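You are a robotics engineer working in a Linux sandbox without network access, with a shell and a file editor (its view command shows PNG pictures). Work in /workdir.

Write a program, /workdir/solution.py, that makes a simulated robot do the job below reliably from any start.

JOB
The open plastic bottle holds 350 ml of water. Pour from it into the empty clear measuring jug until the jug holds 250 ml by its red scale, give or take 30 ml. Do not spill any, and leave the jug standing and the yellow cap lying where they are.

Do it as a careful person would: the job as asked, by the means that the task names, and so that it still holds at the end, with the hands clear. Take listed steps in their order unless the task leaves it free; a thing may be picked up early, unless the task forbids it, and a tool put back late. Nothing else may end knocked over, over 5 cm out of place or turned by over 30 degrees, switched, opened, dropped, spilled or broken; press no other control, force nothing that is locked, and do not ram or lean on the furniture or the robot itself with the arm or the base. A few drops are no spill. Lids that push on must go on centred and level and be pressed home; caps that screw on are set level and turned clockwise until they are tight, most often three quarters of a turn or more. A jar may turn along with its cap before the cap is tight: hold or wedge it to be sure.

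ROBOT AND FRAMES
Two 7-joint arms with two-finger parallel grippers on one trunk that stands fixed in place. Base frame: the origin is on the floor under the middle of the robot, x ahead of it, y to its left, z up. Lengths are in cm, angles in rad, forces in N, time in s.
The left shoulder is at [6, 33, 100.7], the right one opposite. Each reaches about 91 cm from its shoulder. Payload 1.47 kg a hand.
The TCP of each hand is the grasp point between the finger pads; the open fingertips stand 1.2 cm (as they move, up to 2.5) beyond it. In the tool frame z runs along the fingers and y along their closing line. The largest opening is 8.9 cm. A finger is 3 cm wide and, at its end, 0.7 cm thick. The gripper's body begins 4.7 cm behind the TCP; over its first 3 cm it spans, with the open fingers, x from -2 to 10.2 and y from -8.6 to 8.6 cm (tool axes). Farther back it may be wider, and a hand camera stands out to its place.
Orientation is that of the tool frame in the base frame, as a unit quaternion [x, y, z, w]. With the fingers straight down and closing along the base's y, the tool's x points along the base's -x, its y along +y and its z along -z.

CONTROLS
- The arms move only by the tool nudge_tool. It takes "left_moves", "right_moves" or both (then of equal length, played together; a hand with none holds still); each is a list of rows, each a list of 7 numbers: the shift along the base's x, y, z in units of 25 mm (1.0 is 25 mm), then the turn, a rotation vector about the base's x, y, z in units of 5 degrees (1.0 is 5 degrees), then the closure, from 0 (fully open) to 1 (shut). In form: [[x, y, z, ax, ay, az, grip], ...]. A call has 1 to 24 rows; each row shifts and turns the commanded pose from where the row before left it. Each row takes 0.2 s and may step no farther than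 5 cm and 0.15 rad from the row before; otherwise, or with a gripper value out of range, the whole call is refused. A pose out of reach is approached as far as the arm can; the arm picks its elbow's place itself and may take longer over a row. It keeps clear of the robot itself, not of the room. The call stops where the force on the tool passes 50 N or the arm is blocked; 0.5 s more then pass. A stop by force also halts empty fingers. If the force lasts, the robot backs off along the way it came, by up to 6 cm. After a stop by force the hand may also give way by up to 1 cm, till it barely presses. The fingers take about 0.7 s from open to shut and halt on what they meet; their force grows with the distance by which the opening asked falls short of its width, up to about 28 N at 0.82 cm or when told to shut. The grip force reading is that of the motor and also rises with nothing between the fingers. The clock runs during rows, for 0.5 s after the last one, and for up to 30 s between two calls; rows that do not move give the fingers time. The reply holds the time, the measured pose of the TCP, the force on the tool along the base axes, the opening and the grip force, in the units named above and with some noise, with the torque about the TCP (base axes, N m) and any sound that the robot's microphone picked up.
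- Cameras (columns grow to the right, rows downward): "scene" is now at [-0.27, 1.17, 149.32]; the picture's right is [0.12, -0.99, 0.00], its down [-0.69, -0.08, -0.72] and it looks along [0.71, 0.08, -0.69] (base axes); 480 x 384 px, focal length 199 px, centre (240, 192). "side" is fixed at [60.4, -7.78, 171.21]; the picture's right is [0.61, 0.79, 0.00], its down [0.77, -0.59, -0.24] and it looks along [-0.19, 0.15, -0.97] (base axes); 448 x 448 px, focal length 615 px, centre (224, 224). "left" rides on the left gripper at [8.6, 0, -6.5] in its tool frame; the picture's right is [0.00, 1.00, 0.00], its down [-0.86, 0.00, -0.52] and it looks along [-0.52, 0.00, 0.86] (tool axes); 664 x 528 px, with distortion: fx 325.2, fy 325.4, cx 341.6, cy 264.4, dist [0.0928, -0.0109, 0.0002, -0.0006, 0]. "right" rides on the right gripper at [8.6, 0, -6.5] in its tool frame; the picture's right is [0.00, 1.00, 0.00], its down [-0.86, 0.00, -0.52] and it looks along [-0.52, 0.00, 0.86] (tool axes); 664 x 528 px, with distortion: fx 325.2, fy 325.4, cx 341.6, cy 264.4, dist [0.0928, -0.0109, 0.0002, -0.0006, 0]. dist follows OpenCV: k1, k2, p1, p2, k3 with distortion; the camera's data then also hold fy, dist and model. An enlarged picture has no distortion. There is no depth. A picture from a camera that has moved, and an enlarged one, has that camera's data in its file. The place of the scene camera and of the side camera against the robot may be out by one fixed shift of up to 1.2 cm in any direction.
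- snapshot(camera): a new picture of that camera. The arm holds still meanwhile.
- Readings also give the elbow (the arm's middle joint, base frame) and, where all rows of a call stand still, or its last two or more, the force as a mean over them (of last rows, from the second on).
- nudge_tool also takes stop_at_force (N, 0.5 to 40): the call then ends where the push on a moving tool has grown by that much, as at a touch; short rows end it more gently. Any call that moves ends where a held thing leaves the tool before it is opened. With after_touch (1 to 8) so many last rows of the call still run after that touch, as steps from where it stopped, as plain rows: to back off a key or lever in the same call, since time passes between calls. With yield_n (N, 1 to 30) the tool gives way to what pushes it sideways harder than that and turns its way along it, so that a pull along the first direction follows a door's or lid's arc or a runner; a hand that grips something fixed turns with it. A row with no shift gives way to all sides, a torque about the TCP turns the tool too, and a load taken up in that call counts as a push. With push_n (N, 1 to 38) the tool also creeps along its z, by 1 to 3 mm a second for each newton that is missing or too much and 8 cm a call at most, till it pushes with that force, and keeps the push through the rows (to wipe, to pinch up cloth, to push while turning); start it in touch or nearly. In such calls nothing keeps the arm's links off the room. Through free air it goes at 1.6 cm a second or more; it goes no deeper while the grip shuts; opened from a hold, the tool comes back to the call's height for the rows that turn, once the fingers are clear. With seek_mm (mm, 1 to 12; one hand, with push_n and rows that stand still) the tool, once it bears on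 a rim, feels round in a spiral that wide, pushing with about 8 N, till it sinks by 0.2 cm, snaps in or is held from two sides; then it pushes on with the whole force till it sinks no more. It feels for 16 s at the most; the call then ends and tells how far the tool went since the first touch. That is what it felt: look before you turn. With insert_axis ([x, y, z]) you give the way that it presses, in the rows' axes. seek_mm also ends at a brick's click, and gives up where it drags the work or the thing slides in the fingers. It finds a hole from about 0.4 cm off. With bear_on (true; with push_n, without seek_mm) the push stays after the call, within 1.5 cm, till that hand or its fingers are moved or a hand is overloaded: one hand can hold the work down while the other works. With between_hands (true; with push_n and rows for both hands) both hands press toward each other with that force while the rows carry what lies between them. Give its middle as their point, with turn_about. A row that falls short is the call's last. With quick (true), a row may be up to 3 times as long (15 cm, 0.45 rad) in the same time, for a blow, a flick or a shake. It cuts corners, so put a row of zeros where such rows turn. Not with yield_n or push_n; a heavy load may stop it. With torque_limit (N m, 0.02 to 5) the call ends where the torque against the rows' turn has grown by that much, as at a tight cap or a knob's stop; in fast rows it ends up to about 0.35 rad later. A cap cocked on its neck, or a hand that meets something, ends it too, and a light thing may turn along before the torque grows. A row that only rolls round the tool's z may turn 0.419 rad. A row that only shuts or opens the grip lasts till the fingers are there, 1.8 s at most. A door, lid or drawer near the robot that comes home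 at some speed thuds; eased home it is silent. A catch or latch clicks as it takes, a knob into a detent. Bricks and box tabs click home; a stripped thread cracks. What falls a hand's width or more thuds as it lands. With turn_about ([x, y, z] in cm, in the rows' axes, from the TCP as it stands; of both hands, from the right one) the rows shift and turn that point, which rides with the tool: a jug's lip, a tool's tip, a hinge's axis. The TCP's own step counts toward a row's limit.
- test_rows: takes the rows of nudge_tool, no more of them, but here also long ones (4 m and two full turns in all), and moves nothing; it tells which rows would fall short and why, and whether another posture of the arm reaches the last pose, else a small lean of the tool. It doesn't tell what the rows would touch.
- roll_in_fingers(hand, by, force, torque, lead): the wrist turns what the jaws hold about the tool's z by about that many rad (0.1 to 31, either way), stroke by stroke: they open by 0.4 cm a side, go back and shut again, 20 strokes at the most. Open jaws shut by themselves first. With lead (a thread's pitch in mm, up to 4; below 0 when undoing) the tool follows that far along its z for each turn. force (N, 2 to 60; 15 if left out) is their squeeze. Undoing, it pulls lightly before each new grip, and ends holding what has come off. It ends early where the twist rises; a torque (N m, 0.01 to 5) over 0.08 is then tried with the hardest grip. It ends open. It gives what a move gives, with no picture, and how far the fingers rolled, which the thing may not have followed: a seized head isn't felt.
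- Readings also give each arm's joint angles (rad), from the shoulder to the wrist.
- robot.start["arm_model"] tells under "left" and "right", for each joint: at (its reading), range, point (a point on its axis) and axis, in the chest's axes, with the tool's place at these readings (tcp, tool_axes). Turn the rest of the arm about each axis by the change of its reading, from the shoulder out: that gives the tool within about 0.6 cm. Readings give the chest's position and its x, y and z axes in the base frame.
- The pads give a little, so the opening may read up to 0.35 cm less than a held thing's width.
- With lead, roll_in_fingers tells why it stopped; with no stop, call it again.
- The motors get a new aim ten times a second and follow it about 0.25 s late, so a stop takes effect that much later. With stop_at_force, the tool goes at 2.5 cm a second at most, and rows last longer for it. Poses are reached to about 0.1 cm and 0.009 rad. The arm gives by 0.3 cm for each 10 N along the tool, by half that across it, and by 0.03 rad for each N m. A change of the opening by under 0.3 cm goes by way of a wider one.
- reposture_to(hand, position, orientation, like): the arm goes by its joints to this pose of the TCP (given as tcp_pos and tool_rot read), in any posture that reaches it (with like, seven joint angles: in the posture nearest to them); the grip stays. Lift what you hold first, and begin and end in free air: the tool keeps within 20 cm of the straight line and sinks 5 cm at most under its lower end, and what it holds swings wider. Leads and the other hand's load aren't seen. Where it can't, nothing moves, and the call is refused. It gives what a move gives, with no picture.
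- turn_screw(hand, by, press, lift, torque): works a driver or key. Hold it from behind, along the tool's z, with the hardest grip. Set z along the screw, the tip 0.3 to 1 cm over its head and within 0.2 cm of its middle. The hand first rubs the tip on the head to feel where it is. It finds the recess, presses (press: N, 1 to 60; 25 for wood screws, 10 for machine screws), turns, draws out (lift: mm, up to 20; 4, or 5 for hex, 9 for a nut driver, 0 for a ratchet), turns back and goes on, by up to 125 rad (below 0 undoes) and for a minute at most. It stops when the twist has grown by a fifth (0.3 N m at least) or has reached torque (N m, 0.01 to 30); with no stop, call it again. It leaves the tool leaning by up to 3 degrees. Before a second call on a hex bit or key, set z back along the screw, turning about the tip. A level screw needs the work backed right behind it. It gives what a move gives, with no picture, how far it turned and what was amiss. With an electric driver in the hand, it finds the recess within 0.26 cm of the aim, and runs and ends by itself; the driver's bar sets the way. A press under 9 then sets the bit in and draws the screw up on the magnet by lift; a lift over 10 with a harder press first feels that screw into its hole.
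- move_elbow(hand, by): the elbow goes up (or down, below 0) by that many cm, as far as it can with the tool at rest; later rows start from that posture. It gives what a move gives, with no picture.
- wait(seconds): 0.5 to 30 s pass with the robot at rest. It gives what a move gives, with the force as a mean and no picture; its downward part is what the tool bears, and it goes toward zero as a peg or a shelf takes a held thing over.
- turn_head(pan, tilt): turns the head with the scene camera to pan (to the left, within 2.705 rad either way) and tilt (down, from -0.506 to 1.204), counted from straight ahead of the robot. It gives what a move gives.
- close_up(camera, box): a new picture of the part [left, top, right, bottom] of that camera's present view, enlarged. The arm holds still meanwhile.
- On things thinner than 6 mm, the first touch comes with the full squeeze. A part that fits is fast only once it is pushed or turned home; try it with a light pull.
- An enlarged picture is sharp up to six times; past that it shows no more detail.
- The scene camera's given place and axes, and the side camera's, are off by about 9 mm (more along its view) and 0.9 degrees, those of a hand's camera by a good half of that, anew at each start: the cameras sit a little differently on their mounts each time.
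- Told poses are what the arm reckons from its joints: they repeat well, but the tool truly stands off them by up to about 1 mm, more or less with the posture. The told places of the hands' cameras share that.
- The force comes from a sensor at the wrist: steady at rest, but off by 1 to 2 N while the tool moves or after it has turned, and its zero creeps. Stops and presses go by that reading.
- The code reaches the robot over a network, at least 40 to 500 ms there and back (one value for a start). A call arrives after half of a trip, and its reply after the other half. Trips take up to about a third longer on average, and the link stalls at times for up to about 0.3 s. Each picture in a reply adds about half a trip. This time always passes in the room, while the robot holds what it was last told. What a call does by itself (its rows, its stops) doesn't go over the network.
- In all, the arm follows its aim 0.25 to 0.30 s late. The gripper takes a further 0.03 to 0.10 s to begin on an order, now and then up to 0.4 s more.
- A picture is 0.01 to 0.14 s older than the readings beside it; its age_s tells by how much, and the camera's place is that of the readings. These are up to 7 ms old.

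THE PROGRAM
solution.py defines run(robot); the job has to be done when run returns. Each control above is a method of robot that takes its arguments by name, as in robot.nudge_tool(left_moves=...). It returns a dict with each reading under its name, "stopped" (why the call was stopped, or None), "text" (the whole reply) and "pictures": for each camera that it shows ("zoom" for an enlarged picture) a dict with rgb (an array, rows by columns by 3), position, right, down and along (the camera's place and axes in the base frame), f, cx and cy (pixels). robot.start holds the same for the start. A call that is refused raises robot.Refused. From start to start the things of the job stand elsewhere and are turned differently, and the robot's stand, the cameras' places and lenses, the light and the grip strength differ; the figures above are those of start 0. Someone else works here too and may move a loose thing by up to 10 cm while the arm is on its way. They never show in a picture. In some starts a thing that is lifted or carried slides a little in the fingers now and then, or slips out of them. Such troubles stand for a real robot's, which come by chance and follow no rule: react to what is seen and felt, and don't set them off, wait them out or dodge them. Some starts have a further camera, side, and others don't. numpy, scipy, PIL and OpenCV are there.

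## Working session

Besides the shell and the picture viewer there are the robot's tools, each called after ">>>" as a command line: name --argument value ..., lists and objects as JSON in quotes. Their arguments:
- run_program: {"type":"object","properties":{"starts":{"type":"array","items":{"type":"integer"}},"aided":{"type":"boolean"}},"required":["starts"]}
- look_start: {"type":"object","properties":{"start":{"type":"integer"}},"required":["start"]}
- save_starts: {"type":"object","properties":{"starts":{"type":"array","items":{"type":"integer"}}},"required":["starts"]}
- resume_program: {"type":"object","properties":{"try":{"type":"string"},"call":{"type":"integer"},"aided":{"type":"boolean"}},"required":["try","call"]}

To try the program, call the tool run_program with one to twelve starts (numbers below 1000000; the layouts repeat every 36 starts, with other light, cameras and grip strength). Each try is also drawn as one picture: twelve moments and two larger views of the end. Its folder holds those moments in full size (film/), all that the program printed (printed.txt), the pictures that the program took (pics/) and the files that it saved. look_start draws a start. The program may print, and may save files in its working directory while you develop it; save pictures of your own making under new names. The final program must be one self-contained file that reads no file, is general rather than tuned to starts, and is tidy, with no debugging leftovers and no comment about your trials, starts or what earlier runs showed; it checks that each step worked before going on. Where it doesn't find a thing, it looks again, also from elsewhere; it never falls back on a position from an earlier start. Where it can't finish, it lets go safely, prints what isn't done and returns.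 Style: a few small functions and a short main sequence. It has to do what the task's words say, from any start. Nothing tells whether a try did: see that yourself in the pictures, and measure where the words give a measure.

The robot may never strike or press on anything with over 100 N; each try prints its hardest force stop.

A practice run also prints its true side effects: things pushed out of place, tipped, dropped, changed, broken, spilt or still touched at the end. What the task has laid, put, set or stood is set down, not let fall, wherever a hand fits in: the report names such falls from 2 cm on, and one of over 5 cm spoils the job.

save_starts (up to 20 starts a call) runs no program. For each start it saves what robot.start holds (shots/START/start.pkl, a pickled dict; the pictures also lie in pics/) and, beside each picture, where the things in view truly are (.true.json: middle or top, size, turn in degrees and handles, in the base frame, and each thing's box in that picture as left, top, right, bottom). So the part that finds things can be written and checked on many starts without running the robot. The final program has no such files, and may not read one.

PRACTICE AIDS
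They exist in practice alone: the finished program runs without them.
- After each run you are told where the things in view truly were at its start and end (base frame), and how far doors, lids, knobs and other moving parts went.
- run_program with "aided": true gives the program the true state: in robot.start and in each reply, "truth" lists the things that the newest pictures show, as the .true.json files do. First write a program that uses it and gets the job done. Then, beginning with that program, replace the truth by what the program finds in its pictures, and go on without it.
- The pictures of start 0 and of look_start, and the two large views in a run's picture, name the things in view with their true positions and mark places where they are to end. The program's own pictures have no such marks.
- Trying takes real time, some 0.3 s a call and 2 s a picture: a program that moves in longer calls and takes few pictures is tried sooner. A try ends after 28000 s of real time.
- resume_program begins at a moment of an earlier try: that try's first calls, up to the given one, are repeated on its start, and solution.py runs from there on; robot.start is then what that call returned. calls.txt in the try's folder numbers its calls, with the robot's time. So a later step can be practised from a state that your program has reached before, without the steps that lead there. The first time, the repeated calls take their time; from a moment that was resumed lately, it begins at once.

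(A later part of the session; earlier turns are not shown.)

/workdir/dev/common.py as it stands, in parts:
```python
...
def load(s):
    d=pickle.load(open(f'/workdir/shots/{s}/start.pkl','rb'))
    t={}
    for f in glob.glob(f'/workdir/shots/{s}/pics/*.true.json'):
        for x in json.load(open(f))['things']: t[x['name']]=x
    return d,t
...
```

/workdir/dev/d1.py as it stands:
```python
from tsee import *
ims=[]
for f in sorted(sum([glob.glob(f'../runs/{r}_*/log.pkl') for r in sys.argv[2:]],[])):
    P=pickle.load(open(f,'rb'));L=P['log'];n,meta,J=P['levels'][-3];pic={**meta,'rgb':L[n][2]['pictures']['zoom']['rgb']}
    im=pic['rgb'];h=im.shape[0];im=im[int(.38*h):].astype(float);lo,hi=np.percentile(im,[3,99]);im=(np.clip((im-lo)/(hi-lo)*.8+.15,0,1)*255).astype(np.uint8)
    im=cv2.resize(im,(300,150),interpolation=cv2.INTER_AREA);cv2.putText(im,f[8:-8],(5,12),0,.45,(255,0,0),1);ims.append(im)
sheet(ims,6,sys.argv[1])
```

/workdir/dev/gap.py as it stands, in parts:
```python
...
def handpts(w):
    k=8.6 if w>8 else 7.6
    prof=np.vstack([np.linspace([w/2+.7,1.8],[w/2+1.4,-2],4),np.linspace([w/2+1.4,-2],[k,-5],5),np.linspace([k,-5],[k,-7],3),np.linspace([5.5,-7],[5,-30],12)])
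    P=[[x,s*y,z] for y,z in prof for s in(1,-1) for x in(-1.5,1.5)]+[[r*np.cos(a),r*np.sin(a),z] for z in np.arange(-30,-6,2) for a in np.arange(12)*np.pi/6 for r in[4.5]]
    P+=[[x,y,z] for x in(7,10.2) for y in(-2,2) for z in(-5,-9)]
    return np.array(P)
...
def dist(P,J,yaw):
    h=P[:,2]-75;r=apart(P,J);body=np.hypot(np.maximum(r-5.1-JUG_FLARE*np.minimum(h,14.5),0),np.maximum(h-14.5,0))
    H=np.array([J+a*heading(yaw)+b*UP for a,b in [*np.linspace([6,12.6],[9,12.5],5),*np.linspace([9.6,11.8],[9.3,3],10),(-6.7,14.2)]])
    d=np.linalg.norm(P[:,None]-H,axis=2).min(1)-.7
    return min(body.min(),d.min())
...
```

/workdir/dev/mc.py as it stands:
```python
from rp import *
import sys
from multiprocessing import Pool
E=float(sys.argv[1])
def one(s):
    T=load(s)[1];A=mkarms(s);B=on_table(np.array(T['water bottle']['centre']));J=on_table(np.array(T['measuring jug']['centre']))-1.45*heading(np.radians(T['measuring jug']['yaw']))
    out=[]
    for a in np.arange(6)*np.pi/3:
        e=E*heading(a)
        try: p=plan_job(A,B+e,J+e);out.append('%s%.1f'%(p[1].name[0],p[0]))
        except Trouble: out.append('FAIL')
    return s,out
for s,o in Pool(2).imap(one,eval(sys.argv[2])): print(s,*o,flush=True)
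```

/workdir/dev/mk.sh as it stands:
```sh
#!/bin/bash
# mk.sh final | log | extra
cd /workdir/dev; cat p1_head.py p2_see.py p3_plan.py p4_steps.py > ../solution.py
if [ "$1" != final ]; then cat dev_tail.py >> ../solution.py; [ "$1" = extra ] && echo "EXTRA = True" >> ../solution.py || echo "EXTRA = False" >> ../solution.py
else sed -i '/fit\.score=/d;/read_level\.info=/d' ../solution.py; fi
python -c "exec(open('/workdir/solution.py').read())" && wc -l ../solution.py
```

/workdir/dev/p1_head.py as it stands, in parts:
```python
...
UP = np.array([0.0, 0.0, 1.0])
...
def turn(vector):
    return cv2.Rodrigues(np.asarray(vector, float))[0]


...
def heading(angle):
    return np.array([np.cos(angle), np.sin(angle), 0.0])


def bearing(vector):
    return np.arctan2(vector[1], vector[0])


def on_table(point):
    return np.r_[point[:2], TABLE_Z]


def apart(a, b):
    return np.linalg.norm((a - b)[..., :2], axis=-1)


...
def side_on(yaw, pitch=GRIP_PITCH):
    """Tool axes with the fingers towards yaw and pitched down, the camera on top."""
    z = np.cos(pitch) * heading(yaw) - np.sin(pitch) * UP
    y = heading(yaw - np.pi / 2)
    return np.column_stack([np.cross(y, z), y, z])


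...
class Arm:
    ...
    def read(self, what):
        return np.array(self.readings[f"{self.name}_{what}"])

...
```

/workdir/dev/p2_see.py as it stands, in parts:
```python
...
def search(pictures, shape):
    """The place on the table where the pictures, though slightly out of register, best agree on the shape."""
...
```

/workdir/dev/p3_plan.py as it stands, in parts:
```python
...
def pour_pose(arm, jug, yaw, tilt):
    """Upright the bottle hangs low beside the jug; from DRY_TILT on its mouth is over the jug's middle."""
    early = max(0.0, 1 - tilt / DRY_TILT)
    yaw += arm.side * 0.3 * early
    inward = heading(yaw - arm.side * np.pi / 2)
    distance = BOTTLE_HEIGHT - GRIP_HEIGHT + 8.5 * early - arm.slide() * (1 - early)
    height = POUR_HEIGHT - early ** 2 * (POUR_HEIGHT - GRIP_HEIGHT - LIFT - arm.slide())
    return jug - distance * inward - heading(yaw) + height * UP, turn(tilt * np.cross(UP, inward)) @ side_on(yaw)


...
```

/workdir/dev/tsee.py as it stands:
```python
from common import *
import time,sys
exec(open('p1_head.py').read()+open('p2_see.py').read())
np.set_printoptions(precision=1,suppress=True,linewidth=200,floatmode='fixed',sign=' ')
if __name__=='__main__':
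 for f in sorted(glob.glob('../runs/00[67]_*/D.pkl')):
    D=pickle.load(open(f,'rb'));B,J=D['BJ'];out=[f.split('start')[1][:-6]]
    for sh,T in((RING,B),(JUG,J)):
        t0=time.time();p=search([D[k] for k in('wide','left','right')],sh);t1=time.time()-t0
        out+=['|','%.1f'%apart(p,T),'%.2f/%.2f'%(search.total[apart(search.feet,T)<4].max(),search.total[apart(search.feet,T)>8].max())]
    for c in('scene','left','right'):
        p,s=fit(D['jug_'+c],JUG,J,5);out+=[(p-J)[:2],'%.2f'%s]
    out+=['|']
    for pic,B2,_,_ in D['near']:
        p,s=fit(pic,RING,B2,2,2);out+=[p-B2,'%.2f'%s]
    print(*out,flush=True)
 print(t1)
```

View /workdir/pics/b.png

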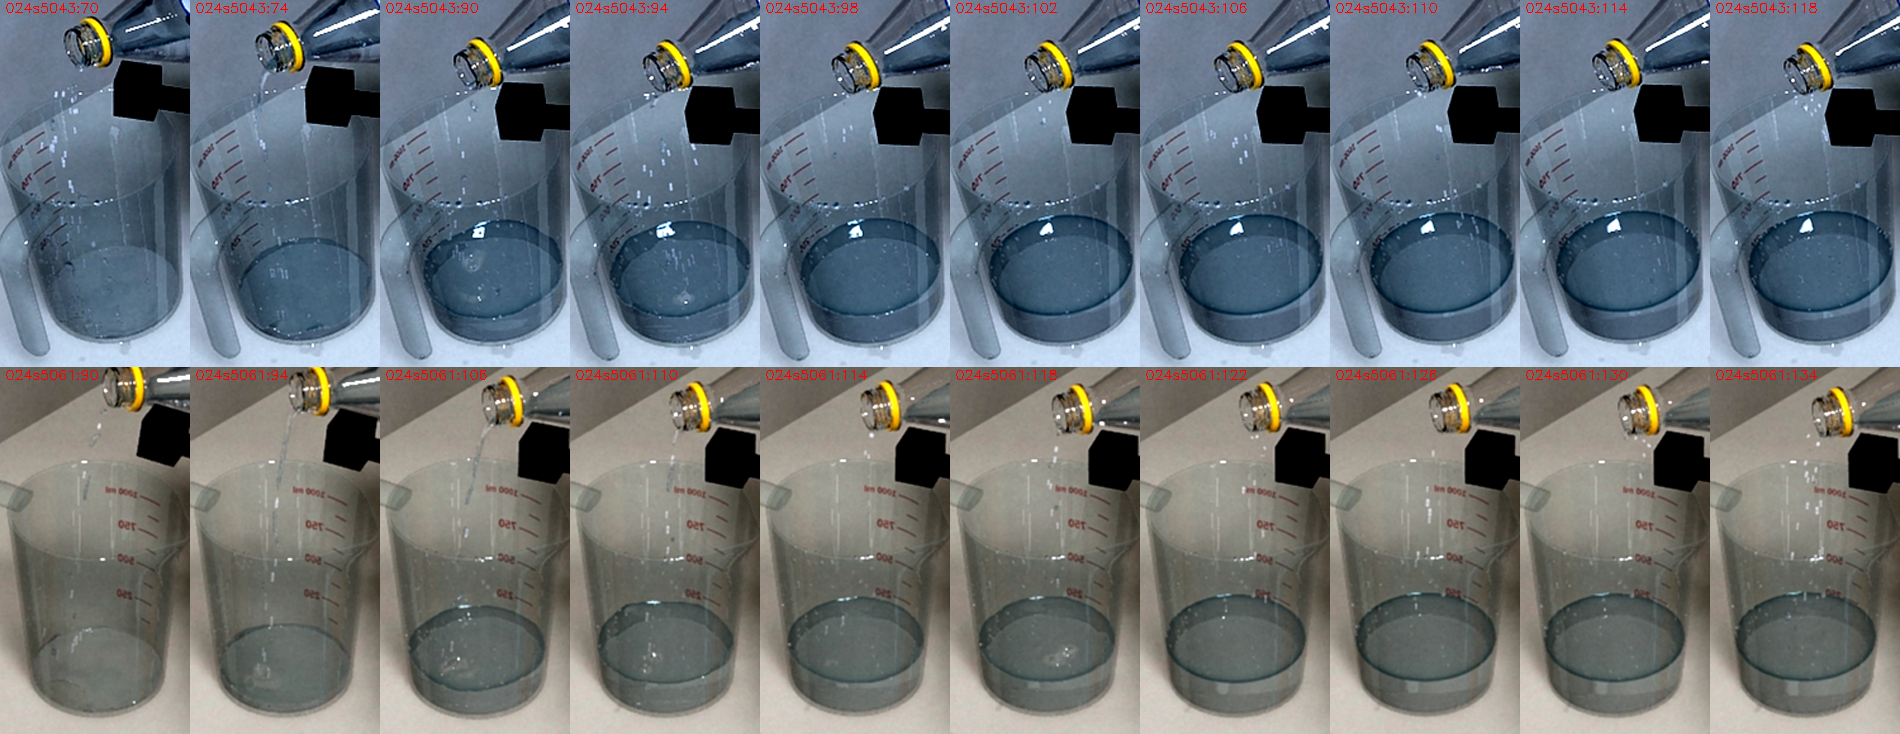

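```bash
cd /workdir/dev; cat gap.py; cat > off.py <<'E'
from tsee import *
out=[]
for f in sorted(sum([glob.glob(f'../runs/{r}_*/log.pkl') for r in sys.argv[1:]],[])):
    s=int(f.split('start')[1].split('/')[0]);T=load(s%36)[1]
    J=on_table(np.array(T['measuring jug']['centre']))-1.45*heading(np.radians(T['measuring jug']['yaw']))
    P=pickle.load(open(f,'rb'));L=P['log'];best=None
    for name,args,r in [l[:3] for l in L]:
        if name!='wait': continue
        for h,side in(('left',1),('right',-1)):
            if abs(r[h+'_grip_width']-6)<.6:
                ax=Rotation.from_quat(r[h+'_tool_rot']).as_matrix()@side_on(0.).T;t=np.arccos(ax[2,2])
                if best is None or t>best[0]: best=t,np.array(r[h+'_tcp_pos'])+ax@[.4,0,11.8],ax
    t,m,ax=best;d=m-J;out.append([d[:2]@ax[:2,0],d[:2]@ax[:2,2]])
    print(f[8:-8],s%36,np.round(out[-1],1),round(np.degrees(t),1))
print(np.mean(out,0),np.std(out,0))
E
python off.py 024; python off.py 021 022 023 | tail -1
```

```text
from rp import *
def handpts(w):
    k=8.6 if w>8 else 7.6
    prof=np.vstack([np.linspace([w/2+.7,1.8],[w/2+1.4,-2],4),np.linspace([w/2+1.4,-2],[k,-5],5),np.linspace([k,-5],[k,-7],3),np.linspace([5.5,-7],[5,-30],12)])
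    P=[[x,s*y,z] for y,z in prof for s in(1,-1) for x in(-1.5,1.5)]+[[r*np.cos(a),r*np.sin(a),z] for z in np.arange(-30,-6,2) for a in np.arange(12)*np.pi/6 for r in[4.5]]
    P+=[[x,y,z] for x in(7,10.2) for y in(-2,2) for z in(-5,-9)]
    return np.array(P)
bot=np.array([[.4+3.2*np.cos(a),3.2*np.sin(a),u] for u in np.arange(-10,6,1.5) for a in np.arange(16)*np.pi/8])@side_on(0.)
def dist(P,J,yaw):
    h=P[:,2]-75;r=apart(P,J);body=np.hypot(np.maximum(r-5.1-JUG_FLARE*np.minimum(h,14.5),0),np.maximum(h-14.5,0))
    H=np.array([J+a*heading(yaw)+b*UP for a,b in [*np.linspace([6,12.6],[9,12.5],5),*np.linspace([9.6,11.8],[9.3,3],10),(-6.7,14.2)]])
    d=np.linalg.norm(P[:,None]-H,axis=2).min(1)-.7
    return min(body.min(),d.min())
for f in sorted(sum([glob.glob(f'../runs/{r}_*/log.pkl') for r in sys.argv[1:]],[])):
    s=int(f.split('start')[1][:-8]);T=load(s%36)[1]['measuring jug'];yaw=np.radians(T['yaw']);J=on_table(np.array(T['centre']))-1.45*heading(yaw)
    L=pickle.load(open(f,'rb'))['log'];now=dict(L[0][2]);best=[];lean=0;low=99
    pose=lambda o,h:(np.array(o[h+'_tcp_pos']),Rotation.from_quat(o[h+'_tool_rot']).as_matrix())
    for n,(name,k,o) in enumerate(L):
        lean+='leant' in o['text']
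        for h in('left','right'):
            if h+'_moves' in k:
                p,R=pose(now,h);w=o[h+'_grip_width']
                for row in k[h+'_moves'][:1 if o['stopped'] else 99]:
                    p=p+2.5*np.array(row[:3]);R=turn(np.radians(5)*np.array(row[3:6]))@R
                    tilt=round(np.degrees(np.arccos(min(1,(R@side_on(0.).T)[2,2]))))
                    best.append((round(float(dist(p+handpts(w)@R.T,J,yaw)),1),n,h,'hand',w,tilt))
                    if w<8: best.append((round(float(dist(p+bot@R.T,J,yaw)),1),n,h,'bottle',w,tilt))
        now.update(o)
    print(f[8:-8],s%36,min(best),'LEANT'*(lean>0),flush=True)
024_start5043 3 [-0.9  0.8] 92.7
024_start5044 4 [-0.2 -0.3] 92.5
024_start5050 10 [-0.5  0.4] 92.1
024_start5051 11 [-0.3  0.2] 92.3
024_start5054 14 [-0.5 -0.6] 92.7
024_start5059 19 [-0.5 -0.4] 92.0
024_start5061 21 [-0.8 -0.5] 92.3
024_start5062 22 [-0.7 -0.6] 92.0
024_start5067 27 [ 0.1  0.1] 92.9
024_start5068 28 [-0.1  0.4] 92.3
024_start5069 29 [-0.1 -0.1] 92.7
024_start5073 33 [-0.4  0.1] 92.5
[-0.4 -0.0] [ 0.3  0.4]
[-0.4 -1.3] [ 0.4  0.6]
```

```bash
cd /workdir/dev; python - <<'E'
s=open('p3_plan.py').read()
old="""    return jug - distance * inward - heading(yaw) + height * UP, turn(tilt * np.cross(UP, inward)) @ side_on(yaw)
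"""
new="""    position = jug - distance * inward - arm.ring[0] * heading(yaw) + height * UP
    return position, turn(tilt * np.cross(UP, inward)) @ side_on(yaw)
"""
assert old in s
open('p3_plan.py','w').write(s.replace(old,new))
E
./mk.sh log; python mc.py 2.5 '[1,3,7,9,11,13,14,20,21,28,31,35]'; grep -h see_hold ../runs/02[1-4]_*/log.txt | awk -F'[][]' '{print $2}' | sort | uniq -c | awk '{print $2,$3,$4}' | sort -k3 -n | tail -25
```

```text
909 ../solution.py
1 l1.6 l2.9 r2.7 r1.1 r1.0 l1.6
3 r6.9 r5.7 r1.2 r0.1 r0.3 r3.4
7 r1.0 r0.9 r1.2 r1.5 r1.5 r1.2
9 l1.6 r2.3 r1.6 r0.5 r0.3 r0.9
11 r9.1 r7.9 r3.1 r0.9 r0.9 r4.1
13 l1.2 l1.3 l1.3 r1.1 r1.0 l1.2
14 l0.8 l0.7 l0.3 l0.3 l0.3 l0.7
20 r1.4 r1.1 r1.5 r2.3 r2.5 r1.9
21 r1.2 r1.0 r0.3 r0.0 r0.0 r0.5
28 l0.9 l0.7 l0.3 l0.3 l0.4 l0.8
31 l1.1 l1.1 l1.1 r0.7 r0.6 l0.7
35 l0.7 l1.1 l1.1 l1.0 l0.7 l0.7
-0.13 0.25 9.35
0.69 -0.1 9.35
0.94 0.23 9.35
1.02 0.34 9.35
-0.13 0.21 9.36
-0.1 0.2 9.39
-0.12 0.1 9.52
0.05 0.12 9.64
0.05 0.13 9.64
-0.03 0.09 9.65
-0.03 0.13 9.65
-0. 0.13 9.67
0.05 0.12 9.7
0.02 0.17 9.71
-0.01 0.25 9.73
-0.09 0.16 9.73
0. 0.17 9.78
-0.05 0.11 9.81
-0.04 0.17 9.82
0.03 0.11 9.82
0.04 0.13 9.82
-0.1 0.18 9.84
-0.1 0.17 9.85
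-0.01 0.12 9.86
0.4 0. 10.4
```

>>> run_program --starts '[5079,5087,5097,5077,5085,5096,5083,5089,5107,5111,5086,5104]'

```text
start 5079: the program ran to its end; ended at 172 s after 138 calls; force stops 0; side effects: none; picture: runs/025_start5079/film.png
truly, at the start (base frame, cm): water bottle middle [90.0, -8.7, 85.6], turned 100.0 degrees; measuring jug middle [70.5, 15.3, 82.2], turned 153.0 degrees
truly, at the end (base frame, cm): water bottle middle [90.1, -8.6, 85.6], turned 95.0 degrees; measuring jug middle [70.5, 15.3, 82.2], turned 153.0 degrees
 15   8.9 plan_job right cost 1.15 yaw 0.29 [89.32 -8.58] [71.54 14.65]
Done: the jug was last seen to hold 243 ml of the 250 ml asked for.
levels 189 210 217 234 238 245 243 q4 1.28 FINAL 243 243 243

start 5087: the program ran to its end; ended at 204 s after 178 calls; force stops 0; side effects: none; picture: runs/025_start5087/film.png
truly, at the start (base frame, cm): water bottle middle [89.0, -8.7, 85.6], turned 165.0 degrees; measuring jug middle [84.4, 11.9, 82.2], turned -82.0 degrees
truly, at the end (base frame, cm): water bottle middle [89.1, -8.7, 85.6], turned 165.0 degrees; measuring jug middle [84.4, 11.9, 82.2], turned -82.0 degrees
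 15   8.5 plan_job right cost 6.84 yaw 0.28 [90.64 -8.33] [85.32 14.1 ]
Done: the jug was last seen to hold 255 ml of the 250 ml asked for.
levels 189 199 210 229 234 248 255 q4 1.02 FINAL 257 255 265

start 5097: the program ran to its end; ended at 176 s after 144 calls; force stops 0; side effects: none; picture: runs/025_start5097/film.png
truly, at the start (base frame, cm): water bottle middle [69.9, -34.7, 85.6], turned 103.0 degrees; measuring jug middle [88.2, -3.6, 82.2], turned 58.0 degrees
truly, at the end (base frame, cm): water bottle middle [70.2, -34.8, 85.6], turned 104.0 degrees; measuring jug middle [88.2, -3.6, 82.2], turned 58.0 degrees
 15  13.3 plan_job right cost 0.61 yaw -0.02 [ 70.09 -34.53] [88.37 -5.26]
Done: the jug was last seen to hold 248 ml of the 250 ml asked for.
levels 178 203 220 231 241 248 248 q4 1.03 FINAL 245 250 248

start 5077: the program ran to its end; ended at 177 s after 181 calls; force stops 0; side effects: none; picture: runs/025_start5077/film.png
truly, at the start (base frame, cm): water bottle middle [43.7, 3.4, 85.6], turned -24.0 degrees; measuring jug middle [75.2, 25.6, 82.2], turned -28.0 degrees
truly, at the end (base frame, cm): water bottle middle [43.8, 3.6, 85.6], turned -24.0 degrees; measuring jug middle [75.2, 25.6, 82.2], turned -28.0 degrees
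 15   8.0 plan_job left cost 1.75 yaw -0.16 [43.55  3.79] [73.94 26.69]
Done: the jug was last seen to hold 248 ml of the 250 ml asked for.
levels 138 178 194 227 238 243 248 q4 1.85 FINAL 241 238 250

start 5085: the program ran to its end; ended at 158 s after 162 calls; force stops 0; side effects: none; picture: runs/025_start5085/film.png
truly, at the start (base frame, cm): water bottle middle [63.6, -20.8, 85.6], turned -152.0 degrees; measuring jug middle [71.2, 27.5, 82.2], turned 42.0 degrees
truly, at the end (base frame, cm): water bottle middle [63.7, -20.6, 85.6], turned -151.0 degrees; measuring jug middle [71.2, 27.5, 82.2], turned 42.0 degrees
 15   7.7 plan_job right cost 1.51 yaw -0.04 [ 63.72 -20.76] [70.14 26.94]
Done: the jug was last seen to hold 250 ml of the 250 ml asked for.
levels 175 206 222 229 236 243 250 q4 0.86 FINAL 248 243 252

start 5096: the program ran to its end; ended at 369 s after 293 calls; force stops 0; side effects: none; picture: runs/025_start5096/film.png
truly, at the start (base frame, cm): water bottle middle [51.7, -10.7, 85.6], turned -104.0 degrees; measuring jug middle [62.9, -0.9, 82.2], turned 125.0 degrees
truly, at the end (base frame, cm): water bottle middle [51.9, -11.0, 85.6], turned -106.0 degrees; measuring jug middle [62.9, -0.9, 82.2], turned 125.0 degrees
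 15   8.8 plan_job left cost 1.93 yaw -0.01 [ 52.   -10.82] [64.04 -2.34]
Trouble: the bottle has slid 2.2 cm in the fingers.
Trouble: the bottle has slid 4.9 cm in the fingers.
Done: the jug was last seen to hold 243 ml of the 250 ml asked for.
levels 187 201 220 227 241 243 243 q4 2.01 FINAL 243 243 -1

start 5083: the program ran to its end; ended at 165 s after 162 calls; force stops 0; side effects: none; picture: runs/025_start5083/film.png
truly, at the start (base frame, cm): water bottle middle [38.2, -11.0, 85.6], turned 22.0 degrees; measuring jug middle [62.3, 9.5, 82.2], turned 170.0 degrees
truly, at the end (base frame, cm): water bottle middle [38.4, -10.8, 85.6], turned 36.0 degrees; measuring jug middle [62.3, 9.5, 82.2], turned 170.0 degrees
 15   8.4 plan_job right cost 1.26 yaw -0.15 [ 37.74 -11.24] [63.75  9.35]
Done: the jug was last seen to hold 248 ml of the 250 ml asked for.
levels 175 203 213 231 238 243 248 q4 1.82 FINAL 250 248 257

start 5089: the program ran to its end; ended at 241 s after 232 calls; force stops 0; side effects: none; picture: runs/025_start5089/film.png
truly, at the start (base frame, cm): water bottle middle [50.3, -16.8, 85.6], turned 5.0 degrees; measuring jug middle [75.6, 22.1, 82.2], turned -26.0 degrees
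truly, at the end (base frame, cm): water bottle middle [50.8, -16.9, 85.6], turned 11.0 degrees; measuring jug middle [75.6, 22.1, 82.2], turned -26.0 degrees
 15   7.8 plan_job left cost 1.31 yaw -0.60 [ 50.24 -16.94] [74.53 22.89]
Trouble: the bottle has slid 4.7 cm in the fingers.
Done: the jug was last seen to hold 257 ml of the 250 ml asked for.
levels 206 220 224 227 238 248 257 q4 2.02 FINAL 257 250 255

start 5107: the program ran to its end; ended at 254 s after 231 calls; force stops 0; side effects: none; picture: runs/025_start5107/film.png
truly, at the start (base frame, cm): water bottle middle [71.0, -2.8, 85.6], turned -44.0 degrees; measuring jug middle [78.7, 19.9, 82.2], turned -43.0 degrees
truly, at the end (base frame, cm): water bottle middle [71.2, -2.7, 85.6], turned -43.0 degrees; measuring jug middle [78.7, 19.9, 82.2], turned -43.0 degrees
 15   8.6 plan_job left cost 1.11 yaw -0.50 [70.62 -2.59] [77.34 21.04]
Trouble: the bottle has slid 5.1 cm in the fingers.
Trouble: the bottle is not where it was.
 55  55.8 plan_job left cost 1.11 yaw -0.49 [67.4  0.4] [77.36 21.03]
Done: the jug was last seen to hold 255 ml of the 250 ml asked for.
levels 199 208 224 236 236 243 255 q4 1.81 FINAL 252 252 255

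start 5111: the program ran to its end; ended at 201 s after 206 calls; force stops 0; side effects: none; picture: runs/025_start5111/film.png
truly, at the start (base frame, cm): water bottle middle [56.6, -12.0, 85.6], turned -51.0 degrees; measuring jug middle [85.2, 19.2, 82.2], turned -87.0 degrees
truly, at the end (base frame, cm): water bottle middle [56.4, -12.2, 85.6], turned -55.0 degrees; measuring jug middle [85.2, 19.2, 82.2], turned -87.0 degrees
 15   8.1 plan_job left cost 0.70 yaw -0.73 [ 56.91 -12.54] [85.96 20.39]
Done: the jug was last seen to hold 252 ml of the 250 ml asked for.
levels 234 -1 229 -1 243 -1 252 q4 1.35 FINAL 252 255 255

start 5086: the program ran to its end; ended at 174 s after 193 calls; force stops 0; side effects: none; picture: runs/025_start5086/film.png
truly, at the start (base frame, cm): water bottle middle [64.5, 6.8, 85.6], turned 102.0 degrees; measuring jug middle [80.0, -18.7, 82.2], turned 37.0 degrees
truly, at the end (base frame, cm): water bottle middle [64.7, 6.8, 85.6], turned 101.0 degrees; measuring jug middle [80.0, -18.7, 82.2], turned 37.0 degrees
 15   7.9 plan_job right cost 0.70 yaw 0.61 [64.49  7.64] [ 78.63 -18.9 ]
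Done: the jug was last seen to hold 248 ml of the 250 ml asked for.
levels 171 199 217 227 241 248 248 q4 1.83 FINAL 250 248 255

start 5104: the program ran to its end; ended at 185 s after 177 calls; force stops 0; side effects: none; picture: runs/025_start5104/film.png
truly, at the start (base frame, cm): water bottle middle [64.4, -2.5, 85.6], turned 45.0 degrees; measuring jug middle [90.3, 12.9, 82.2], turned 49.0 degrees
truly, at the end (base frame, cm): water bottle middle [64.7, -2.4, 85.6], turned 44.0 degrees; measuring jug middle [90.3, 12.9, 82.2], turned 49.0 degrees
 15   8.0 plan_job left cost 0.48 yaw -0.55 [64.36 -2.41] [89.04 11.81]
Done: the jug was last seen to hold 248 ml of the 250 ml asked for.
levels 150 182 208 220 222 243 248 q4 1.15 FINAL 250 238 248
```

```bash
cd /workdir/dev; python gap.py 025; python off.py 025; python d1.py ../pics/a.png 025; cut -c1-170 ../runs/025_start5107/log.txt | sed -n 9,45p; grep watch ../runs/025_start5111/log.txt | cut -c1-170 | tail -14
```

```text
025_start5077 1 (1.5, 71, 'left', 'hand', 5.88, 67) 
025_start5079 3 (2.4, 48, 'right', 'hand', 5.96, 62) 
025_start5083 7 (2.1, 64, 'right', 'hand', 6.0, 65) 
025_start5085 9 (2.2, 64, 'right', 'hand', 6.09, 65) 
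025_start5086 10 (2.3, 76, 'right', 'hand', 6.03, 62) 
025_start5087 11 (2.3, 75, 'right', 'hand', 6.07, 66) 
025_start5089 13 (2.2, 168, 'left', 'hand', 5.89, 65) 
025_start5096 20 (1.0, 187, 'left', 'hand', 5.89, 75) 
025_start5097 21 (2.1, 51, 'right', 'hand', 5.93, 62) 
025_start5104 28 (2.5, 70, 'left', 'hand', 5.87, 62) 
025_start5107 31 (1.5, 117, 'left', 'hand', 5.95, 65) 
025_start5111 35 (2.3, 81, 'left', 'hand', 5.93, 63) 
025_start5077 1 [ 0.6 -0.3] 91.5
025_start5079 3 [ 0.8 -0.3] 91.9
025_start5083 7 [ 0.9  0.1] 92.4
025_start5085 9 [ 0.2  0.5] 91.9
025_start5086 10 [ 0.2 -0.1] 92.2
025_start5087 11 [-0.2  0.5] 92.3
025_start5089 13 [ 0.4 -0.4] 92.3
025_start5096 20 [ 0.9  1.9] 91.8
025_start5097 21 [ 0.5 -0.8] 91.9
025_start5104 28 [ 0.2  0.0] 91.5
025_start5107 31 [ 0.5 -0.1] 92.8
025_start5111 35 [ 0.6 -0.1] 92.0
[ 0.5  0.1] [ 0.3  0.7]
 15   8.6 plan_job left cost 1.11 yaw -0.50 [70.62 -2.59] [77.34 21.04]
 17  22.3 fit JUG table 12 [69.73  9.1  75.  ] 0.15 MISS
 18  22.3 fit JUG table 12 [77.34 21.1  75.  ] 0.58 
 20  22.3 fit RING table 6 [71.19 -2.62 75.  ] 0.70 
 22  27.4 fit JUG table 12 [77.88 20.95 75.  ] 0.44 
 23  27.4 fit RING space 1.4 [71.08 -2.59 74.91] 0.65 
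 25  29.9 fit RING view 1.4 [70.94 -2.56 74.85] 0.64 
 29  35.3 fit FING space 3.0 [ -0.62  -1.9  -14.71] 0.10 MISS
 29  35.3 see_hold [ 0.4  0.  10.4] 5.93 [-4.4 -4.2  0.5] [70.58 -2.3  88.92] [ 0.48  0.91  0.02  1.79 -0.01 -0.92 -0.01]
 30  35.3 fit JUG table 12 [77.82 21.07 75.  ] 0.38 
 32  38.8 fit FING space 3.0 [  2.08   0.15 -14.61] 0.70 
 32  38.8 see_hold [2.08 0.15 5.29] 5.93 [-5.2 -3.1  7.5] [66.28  1.15 89.31] [ 0.54  0.81  0.01  2.02  0.17 -1.06 -0.06]
 33  38.8 fit FING space 3.0 [  2.04   0.15 -14.56] 0.70 
 33  38.8 see_hold [2.04 0.15 5.34] 5.93 [-5.2 -3.1  7.5] [66.28  1.15 89.31] [ 0.54  0.81  0.01  2.02  0.17 -1.06 -0.06]
 34  38.8 fit JUG table 12 [77.88 21.07 75.  ] 0.43 
 38  46.6 fit JUG table 12 [76.41 24.31 75.  ] 0.17 MISS
 39  46.6 fit JUG table 12 [77.82 21.01 75.  ] 0.57 
 41  46.6 fit RING table 6 [67.86  0.46 75.  ] 0.68 
 50  55.8 fit RING table 5 [68.27 -0.29 75.  ] 0.72 
 51  55.8 fit RING table 5 [66.39  1.03 75.  ] 0.64 
 52  55.8 fit RING table 5 [68.02  0.09 75.  ] 0.67 
 53  55.8 fit JUG table 5 [77.75 21.15 75.  ] 0.59 
 54  55.8 fit JUG table 5 [77.29 20.9  75.  ] 0.61 
 55  55.8 fit JUG table 5 [77.23 21.09 75.  ] 0.63 
 55  55.8 plan_job left cost 1.11 yaw -0.49 [67.4  0.4] [77.36 21.03]
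 57  69.2 fit JUG table 12 [65.37 12.32 75.  ] 0.19 MISS
 58  69.2 fit JUG table 12 [77.33 21.   75.  ] 0.59 
 60  69.2 fit RING table 6 [67.86  0.43 75.  ] 0.70 
 62  74.3 fit JUG table 12 [77.97 21.12 75.  ] 0.45 
 63  74.3 fit RING space 1.4 [67.81  0.46 74.88] 0.65 
 65  76.6 fit RING view 1.4 [67.66  0.47 74.85] 0.62 
 69  81.5 fit FING space 3.0 [  0.41  -2.35 -15.17] 0.10 MISS
 69  81.5 see_hold [ 0.4  0.  10.4] 6.05 [-4.4 -4.2  0.4] [67.33  0.71 88.94] [ 0.49  0.83 -0.01  1.98 -0.   -1.03  0.01]
 70  81.5 fit JUG table 12 [78.03 21.09 75.  ] 0.46 
 72  84.4 fit FING space 3.0 [  0.7   -2.84 -14.94] 0.11 MISS
 72  84.4 see_hold [ 0.4  0.  10.4] 5.95 [-4.4 -4.2  0.6] [63.78  3.99 89.07] [ 0.54  0.75 -0.01  2.16  0.15 -1.14 -0.03]
 73  84.4 fit JUG table 12 [77.9  21.09 75.  ] 0.46 
 85  73.4 watch tilt 70.8 g 492 R [0. 0. 0.] 0.65 J [85.04 20.56 75.  ] 0.44 ml -1 [ 2.   -0.01  0.59  0.21  3.99] R [-0.01 -0.01  0.03] 0.53 J [85.31 20.96 75.  ] 0.59 m
 90  78.9 watch tilt 77.9 g 480 R [-0.02 -0.02 -0.01] 0.68 J [84.94 20.56 75.  ] 0.45 ml -1 [2.   0.11 0.58 0.18 4.05] R [-0.02 -0.02 -0.01] 0.55 J [85.07 20.81 75.  ] 0.
 95  84.1 watch tilt 79.7 g 473 R [ 0.01  0.01 -0.03] 0.73 J [85.04 20.5  75.  ] 0.44 ml -1 [3.   0.17 0.58 0.2  3.42] R [0. 0. 0.] 0.54 J [85.34 20.9  75.  ] 0.56 ml 0 [
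 99  89.6 watch tilt 82.2 g 455 R [0. 0. 0.] 0.75 J [84.88 20.53 75.  ] 0.46 ml 0 [4.   0.35 0.68 0.23 1.5 ]
103  93.4 watch tilt 84.2 g 428 R [0. 0. 0.] 0.77 J [84.91 20.62 75.  ] 0.44 ml 0 [3.   0.11 0.73 0.61 1.2 ]
108  97.3 watch tilt 85.8 g 371 R [-0.01 -0.    0.03] 0.79 J [84.94 20.56 75.  ] 0.44 ml -1 [2.   0.11 0.74 0.93 1.53] R [0. 0. 0.] 0.54 J [85.34 20.96 75.  ] 0.58 ml 97 
113 102.6 watch tilt 87.9 g 351 R [-0.03 -0.02  0.02] 0.80 J [84.94 20.68 75.  ] 0.44 ml -1 [2.   0.05 0.79 1.11 2.13] R [-0.02 -0.03  0.02] 0.53 J [85.4  20.99 75.  ] 0.
118 107.5 watch tilt 89.4 g 325 R [0.02 0.02 0.01] 0.80 J [84.94 20.65 75.  ] 0.47 ml -1 [ 1.   -0.04  0.78  1.    2.7 ] R [ 0.02  0.02 -0.02] 0.52 J [85.34 21.05 75.  ] 
123 112.3 watch tilt 90.4 g 273 R [ 0.01 -0.   -0.03] 0.80 J [85.06 20.71 75.  ] 0.47 ml -1 [ 2.   -0.13  0.77  1.09  2.94] R [-0.01 -0.03 -0.03] 0.53 J [85.25 20.99 75. 
128 117.4 watch tilt 91.1 g 243 R [0.01 0.02 0.03] 0.80 J [85.   20.62 75.  ] 0.48 ml -1 [ 1.   -0.1   0.8   1.27  3.27] R [0.01 0.03 0.03] 0.53 J [85.37 20.84 75.  ] 0.5
133 122.8 watch tilt 90.9 g 232 R [-0.02 -0.02 -0.01] 0.80 J [84.96 20.65 75.  ] 0.48 ml -1 [ 2.   -0.01  0.77  1.42  3.39] R [-0.02 -0.02 -0.  ] 0.54 J [85.4  21.05 75. 
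138 127.8 watch tilt 91.5 g 232 R [-0.02 -0.02 -0.01] 0.80 J [85.03 20.62 75.  ] 0.48 ml -1 [ 2.   -0.01  0.75  1.49  3.24] R [-0.01 -0.03 -0.03] 0.54 J [85.43 20.87 75. 
143 133.5 watch tilt 92.0 g 227 R [0.02 0.02 0.01] 0.80 J [84.88 20.56 75.  ] 0.47 ml -1 [2.   0.08 0.77 1.48 3.45] R [0.02 0.02 0.  ] 0.53 J [85.34 20.9  75.  ] 0.56 ml 
147 140.4 watch tilt 62.2 g 238 R [ 0.03  0.03 -0.01] 0.63 J [85.   20.62 75.  ] 0.47 ml -1 [3.   0.05 0.62 1.14 3.54] R [0.03 0.03 0.06] 0.54 J [85.19 20.99 75.  ] 0.58 
```

View /workdir/pics/a.png

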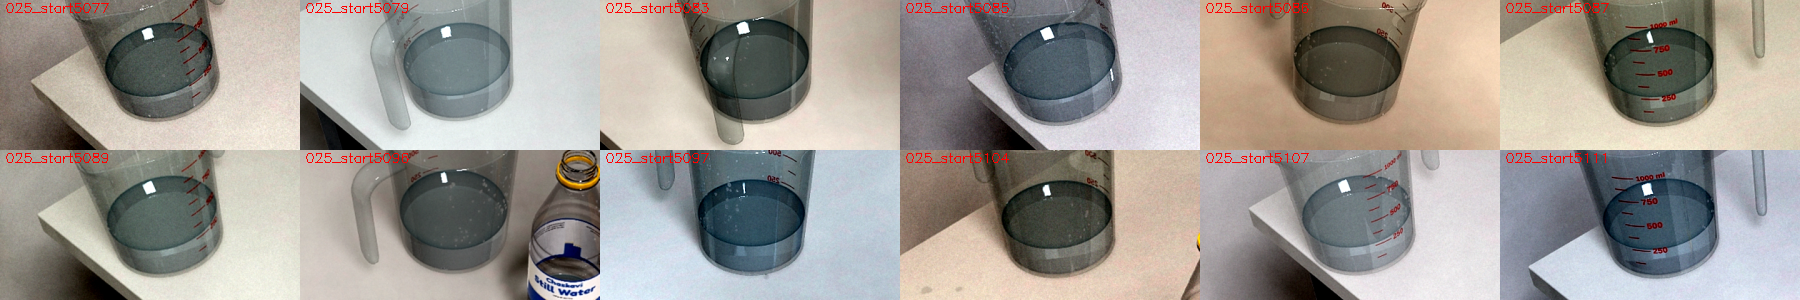

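```bash
cd /workdir/dev; sed -n 30,42p ../runs/025_start5107/calls.txt | cut -c1-260; python - <<'E'
from rp import *
L=pickle.load(open('../runs/025_start5107/log.pkl','rb'))['log']
for n in range(27,40):
    name,k,o=L[n];print(n,name,o.get('stopped'),np.round(o.get('left_tcp_pos',[0]),1),o.get('left_grip_width'),o.get('left_wrist_force'), len(k.get('left_moves',[])))
print(L[35][2]['text'][:900])
E
cat > gap2.py <<'E'
exec(open('gap.py').read().split('for f in sorted')[0])
for f in sorted(sum([glob.glob(f'../runs/{r}_*/log.pkl') for r in sys.argv[1:]],[])):
    s=int(f.split('start')[1][:-8]);T=load(s%36)[1]['measuring jug'];yaw=np.radians(T['yaw']);J=on_table(np.array(T['centre']))-1.45*heading(yaw)
    L=pickle.load(open(f,'rb'))['log'];best=[]
    for n,(name,k,o) in enumerate(L):
        for h in('left','right'):
            if h+'_moves' in k:
                p,R=np.array(o[h+'_tcp_pos']),Rotation.from_quat(o[h+'_tool_rot']).as_matrix();H=handpts(o[h+'_grip_width']);P=p+H@R.T
                if dist(P,J,yaw)<2.5:
                    d=[dist(q[None],J,yaw) for q in P];i=np.argmin(d);best.append((round(d[i],1),n,H[i].round(1).tolist(),round(apart(P[i],J),1),round(P[i,2]-75,1),round(np.degrees(bearing(turn(-yaw*UP)@(P[i]-J))))))
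    if best: print(f[8:-8],min(best))
E
python gap2.py 025 024
```

```text
30 36.3 s close_up
31 38.8 s nudge_tool
32 39.0 s snapshot
33 39.6 s snapshot
34 40.2 s close_up
35 42.7 s nudge_tool
36 44.2 s nudge_tool
37 46.6 s nudge_tool
38 46.8 s close_up
39 47.6 s close_up
40 48.6 s snapshot
41 48.9 s close_up
42 50.1 s nudge_tool
27 nudge_tool None [70.60 -2.40 84.50] 5.93 [-4.6, -5.0, 4.2] 2
28 nudge_tool None [70.60 -2.30 88.90] 5.93 [-4.4, -4.2, 0.5] 5
29 snapshot None [ 0] None None 0
30 close_up None [ 0] None None 0
31 nudge_tool None [ 66.30   1.20  89.30] 5.93 [-5.2, -3.1, 7.5] 3
32 snapshot None [ 0] None None 0
33 snapshot None [ 0] None None 0
34 close_up None [ 0] None None 0
35 nudge_tool None [ 65.60   1.20  93.70] 3.6 [-4.5, -4.4, 4.5] 3
36 nudge_tool None [ 65.60   1.20  93.70] 8.88 [-4.5, -4.2, 4.7] 2
37 nudge_tool None [  60.80    1.70  108.50] 8.88 [-4.3, -4.3, 4.3] 8
38 close_up None [ 0] None None 0
39 close_up None [ 0] None None 0
time: 42.7
left_tcp_pos: [65.57, 1.17, 93.69]
left_tool_rot: [0.745, -0.152, 0.637, 0.125]
left_wrist_force: [-4.5, -4.4, 4.5]
left_wrist_torque: [0.39, 0.48, 0.78]
left_grip_width: 3.6
left_grip_force: 22.7
left_joint angles: [0.553, 0.712, 0.01, 2.075, 0.19, -1.066, -0.082]
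left_elbow: [25.59, 20.8, 119.51]
right_tcp_pos: [34.23, -24.16, 122.79]
right_tool_rot: [0.005, 0.976, -0.003, 0.22]
right_wrist_force: [0.1, -0.1, 0.4]
right_wrist_torque: [0.03, 0.03, 0.01]
right_grip_width: 8.88
right_grip_force: 0.0
right_joint angles: [0.082, -0.838, 0.166, 2.089, 0.021, 1.449, -2.909]
right_elbow: [-12.3, -33.6, 124.21]
left joints allow a turn about the tool's z of: [5.236, -5.061]
chest position: [-0.01, 0.01, 100.7]
chest axes: [[1.0, 0.0, 0.0], [0.0, 1.0, 0.0], [0.0, 0.0, 1.0]]
head pan, tilt: [-0.049, 0.801]
024_start5050 (np.float64(2.0), 76, [1.5, -7.6, -5.0], np.float64(7.7), np.float64(16.5), -172)
024_start5059 (np.float64(2.0), 91, [1.5, 7.6, -6.0], np.float64(10.5), np.float64(14.8), -2)
024_start5061 (np.float64(2.4), 135, [1.5, -7.6, -5.0], np.float64(8.5), np.float64(16.4), -171)
024_start5068 (np.float64(2.4), 93, [1.5, 7.6, -5.0], np.float64(8.2), np.float64(15.7), 77)
024_start5069 (np.float64(2.2), 62, [1.5, -7.6, -7.0], np.float64(10.2), np.float64(15.1), 4)
025_start5077 (np.float64(1.5), 71, [1.5, 7.6, -5.0], np.float64(8.3), np.float64(15.7), 178)
025_start5079 (np.float64(2.4), 48, [1.5, -7.6, -5.0], np.float64(7.6), np.float64(16.5), 118)
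025_start5083 (np.float64(2.2), 60, [1.5, -7.6, -5.0], np.float64(7.1), np.float64(16.4), 103)
025_start5085 (np.float64(2.2), 64, [1.5, -7.6, -5.0], np.float64(8.0), np.float64(15.7), -137)
025_start5086 (np.float64(2.2), 132, [1.5, -7.6, -6.0], np.float64(8.2), np.float64(16.5), -173)
025_start5087 (np.float64(2.4), 70, [1.5, -7.6, -5.0], np.float64(7.5), np.float64(16.5), -55)
025_start5089 (np.float64(2.3), 95, [1.5, 7.6, -6.0], np.float64(8.3), np.float64(16.5), 172)
025_start5096 (np.float64(1.1), 187, [1.5, 7.6, -5.0], np.float64(7.0), np.float64(15.1), -33)
025_start5097 (np.float64(2.1), 51, [1.5, -7.6, -5.0], np.float64(8.1), np.float64(16.5), -174)
025_start5107 (np.float64(1.6), 117, [1.5, 7.6, -5.0], np.float64(8.3), np.float64(15.7), 180)
025_start5111 (np.float64(2.3), 76, [1.5, 7.6, -5.0], np.float64(7.4), np.float64(16.4), -133)
```

```bash
cd /workdir/dev; cat slips.py | head -30; cat > sl2.py <<'E'
import glob,re,numpy as np
for f in sorted(glob.glob('../runs/0[12][0-9]_*/log.txt')):
    if int(f[8:11])<15: continue
    rows=[]
    for l in open(f):
        if 'see_hold' in l:
            g=re.findall(r'\[([^\]]*)\]',l);v=[np.array(x.split(),float) for x in g];w=float(re.search(r'\] ([\d.]+) \[',l).group(1))
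            rows.append((int(l.split()[0]),v[0],w,v[1],v[2]))
    for i,r in enumerate(rows):
        if r[1][2]<8.4 and (i==0 or rows[i-1][1][2]>=8.4):
            j=i
            while j+1<len(rows) and rows[j+1][1][2]<8.6: j+=1
            p=rows[max(i-1,0)]
            print(f[8:-8],r[0],'ring',r[1],'z',r[4][2],'base %.1f'%(r[4][2]+r[1][2]-19.9-75),'dFz %.1f'%(r[3][2]-p[3][2]),'w',r[2],'| legs',j-i,'end',rows[j][1],rows[j][2],'dist %.0f'%np.linalg.norm((rows[j][4]-r[4])[:2]))
E
python sl2.py
```

```text
from tsee import *
for f in sorted(sum([glob.glob(f'../runs/{r}_*/log.pkl') for r in sys.argv[1:]],[])):
    L=pickle.load(open(f,'rb'))['log'];now={};t0=None;out=[]
    for n,(name,k,o) in enumerate(L):
        now={**now,**{a:b for a,b in o.items() if b is not None}}
        held=[h for h in('left','right') if now[h+'_grip_width']<8]
        if not held:
            if t0 is not None: out.append('end%.0f |'%(now['time']-t0))
            t0=None;continue
        h=held[0]
        for t in o.get('truth') or []:
            if t['name']=='water bottle':
                R=Rotation.from_quat(now[h+'_tool_rot']).as_matrix()@side_on(0.).T
                d=(np.array(t['centre'])-now[h+'_tcp_pos'])@R-[0,0,1.13]
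                tl=np.degrees(np.arccos(R[2,2]))
                if t0 is None:t0=now['time'];last=d
                if abs(d-last).max()>.3:
                    out.append('[%d] %.0fs tilt%.0f/%.0f x%.1f z%.1f F%.1f w%.1f;'%(n,now['time']-t0,tl,t['tilt'],d[0],d[2],now[h+'_wrist_force'][2],now[h+'_grip_width']));last=d
    print(f.split('/')[2],*out)
015_start153 26 ring [0.75 0.1  8.34] z 88.94 base 2.4 dFz 0.0 w 6.08 | legs 1 end [0.7  0.1  8.37] 6.08 dist 0
015_start160 26 ring [0.74 0.3  8.08] z 88.95 base 2.1 dFz 0.0 w 6.03 | legs 1 end [0.74 0.3  8.08] 6.03 dist 0
016_start181 28 ring [ 0.87 -0.02  7.93] z 88.94 base 2.0 dFz 0.0 w 5.88 | legs 1 end [ 0.92 -0.02  7.9 ] 5.88 dist 0
016_start188 28 ring [0.99 0.17 7.32] z 88.92 base 1.3 dFz 0.0 w 5.88 | legs 1 end [0.99 0.17 7.32] 5.88 dist 0
016_start190 160 ring [-0.75 -0.22  8.37] z 88.99 base 2.5 dFz -0.1 w 5.92 | legs 6 end [-0.98 -0.14  8.12] 5.92 dist 18
018_start375 32 ring [ 0.64 -0.8   5.56] z 89.31 base -0.0 dFz 6.9 w 5.99 | legs 4 end [ 0.61 -0.86  5.59] 5.99 dist 6
018_start378 28 ring [0.9  0.19 8.18] z 89.0 base 2.3 dFz 0.0 w 5.89 | legs 1 end [0.95 0.2  8.16] 5.89 dist 0
018_start379 29 ring [0.33 0.26 8.26] z 88.93 base 2.3 dFz 0.0 w 6.05 | legs 3 end [0.39 0.43 5.52] 5.92 dist 0
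019_start364 28 ring [0.5  0.01 5.63] z 89.13 base -0.1 dFz 0.0 w 5.92 | legs 1 end [0.5  0.01 5.63] 5.92 dist 0
020_start379 29 ring [0.49 0.59 5.89] z 89.04 base 0.0 dFz 0.0 w 6.05 | legs 1 end [0.47 0.56 5.87] 6.05 dist 0
020_start382 194 ring [-1.1   0.19  8.03] z 89.9 base 3.0 dFz -0.4 w 5.92 | legs 1 end [-1.15  0.23  8.07] 5.92 dist 0
020_start392 29 ring [0.68 0.13 6.65] z 88.92 base 0.7 dFz 0.0 w 6.08 | legs 1 end [0.68 0.1  6.66] 6.08 dist 0
021_start394 28 ring [ 0.69 -0.24  6.26] z 89.0 base 0.4 dFz 0.0 w 6.08 | legs 1 end [ 0.74 -0.23  6.23] 6.08 dist 0
021_start401 28 ring [1.74 0.11 5.64] z 89.21 base -0.1 dFz 0.0 w 5.92 | legs 1 end [1.67 0.11 5.68] 5.92 dist 0
022_start3609 28 ring [1.27 0.24 5.67] z 89.17 base -0.1 dFz 0.0 w 5.96 | legs 1 end [1.27 0.23 5.67] 5.96 dist 0
022_start3610 29 ring [0.74 0.06 7.45] z 88.94 base 1.5 dFz 0.0 w 5.89 | legs 1 end [0.74 0.06 7.45] 5.89 dist 0
022_start3610 154 ring [-0.9   0.11  8.37] z 90.77 base 4.2 dFz -2.1 w 5.89 | legs 13 end [-1.67  0.04  7.3 ] 5.89 dist 46
022_start3611 28 ring [ 0.59 -0.05  7.29] z 88.95 base 1.3 dFz 0.0 w 6.07 | legs 3 end [ 0.53 -0.11  7.23] 6.05 dist 0
022_start3613 29 ring [ 0.5  -0.31  6.36] z 88.98 base 0.4 dFz 0.0 w 5.9 | legs 1 end [ 0.5  -0.31  6.36] 5.9 dist 0
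022_start3614 158 ring [-1.21  0.18  7.84] z 89.11 base 2.1 dFz 0.1 w 5.92 | legs 4 end [-1.21  0.22  7.85] 5.92 dist 5
022_start3617 28 ring [ 0.79 -0.26  7.54] z 89.0 base 1.6 dFz 0.0 w 5.96 | legs 1 end [ 0.79 -0.26  7.54] 5.96 dist 0
022_start3618 28 ring [ 1.09 -0.31  5.87] z 88.86 base -0.2 dFz 0.0 w 5.89 | legs 1 end [ 1.12 -0.31  5.86] 5.89 dist 0
023_start72030 41 ring [ 1.12 -0.15  7.99] z 88.97 base 2.1 dFz 0.0 w 5.96 | legs 3 end [ 1.44 -0.16  7.69] 5.92 dist 0
024_start5044 28 ring [ 0.64 -0.12  6.44] z 88.97 base 0.5 dFz 0.0 w 6.0 | legs 1 end [ 0.66 -0.12  6.46] 6.0 dist 0
024_start5061 28 ring [1.61 0.14 5.53] z 89.18 base -0.2 dFz 0.0 w 5.92 | legs 1 end [1.61 0.14 5.53] 5.92 dist 0
024_start5067 171 ring [-1.06  0.23  8.39] z 89.53 base 3.0 dFz 0.3 w 5.88 | legs 4 end [-1.04  0.24  8.38] 5.88 dist 17
024_start5067 180 ring [-1.04  0.23  8.37] z 89.6 base 3.1 dFz 0.1 w 5.88 | legs 1 end [-1.04  0.24  8.38] 5.88 dist 0
024_start5068 29 ring [ 1.05 -0.35  7.33] z 88.92 base 1.3 dFz 0.0 w 5.88 | legs 1 end [ 1.09 -0.35  7.27] 5.88 dist 0
025_start5089 28 ring [0.75 0.4  5.68] z 89.04 base -0.2 dFz 0.0 w 5.89 | legs 1 end [0.75 0.4  5.68] 5.89 dist 0
025_start5096 65 ring [-0.89 -0.21  8.15] z 94.72 base 8.0 dFz 0.3 w 5.89 | legs 15 end [ 2.33 -0.2   5.48] 5.92 dist 31
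025_start5107 32 ring [2.08 0.15 5.29] z 89.31 base -0.3 dFz 7.0 w 5.93 | legs 1 end [2.04 0.15 5.34] 5.93 dist 0
```

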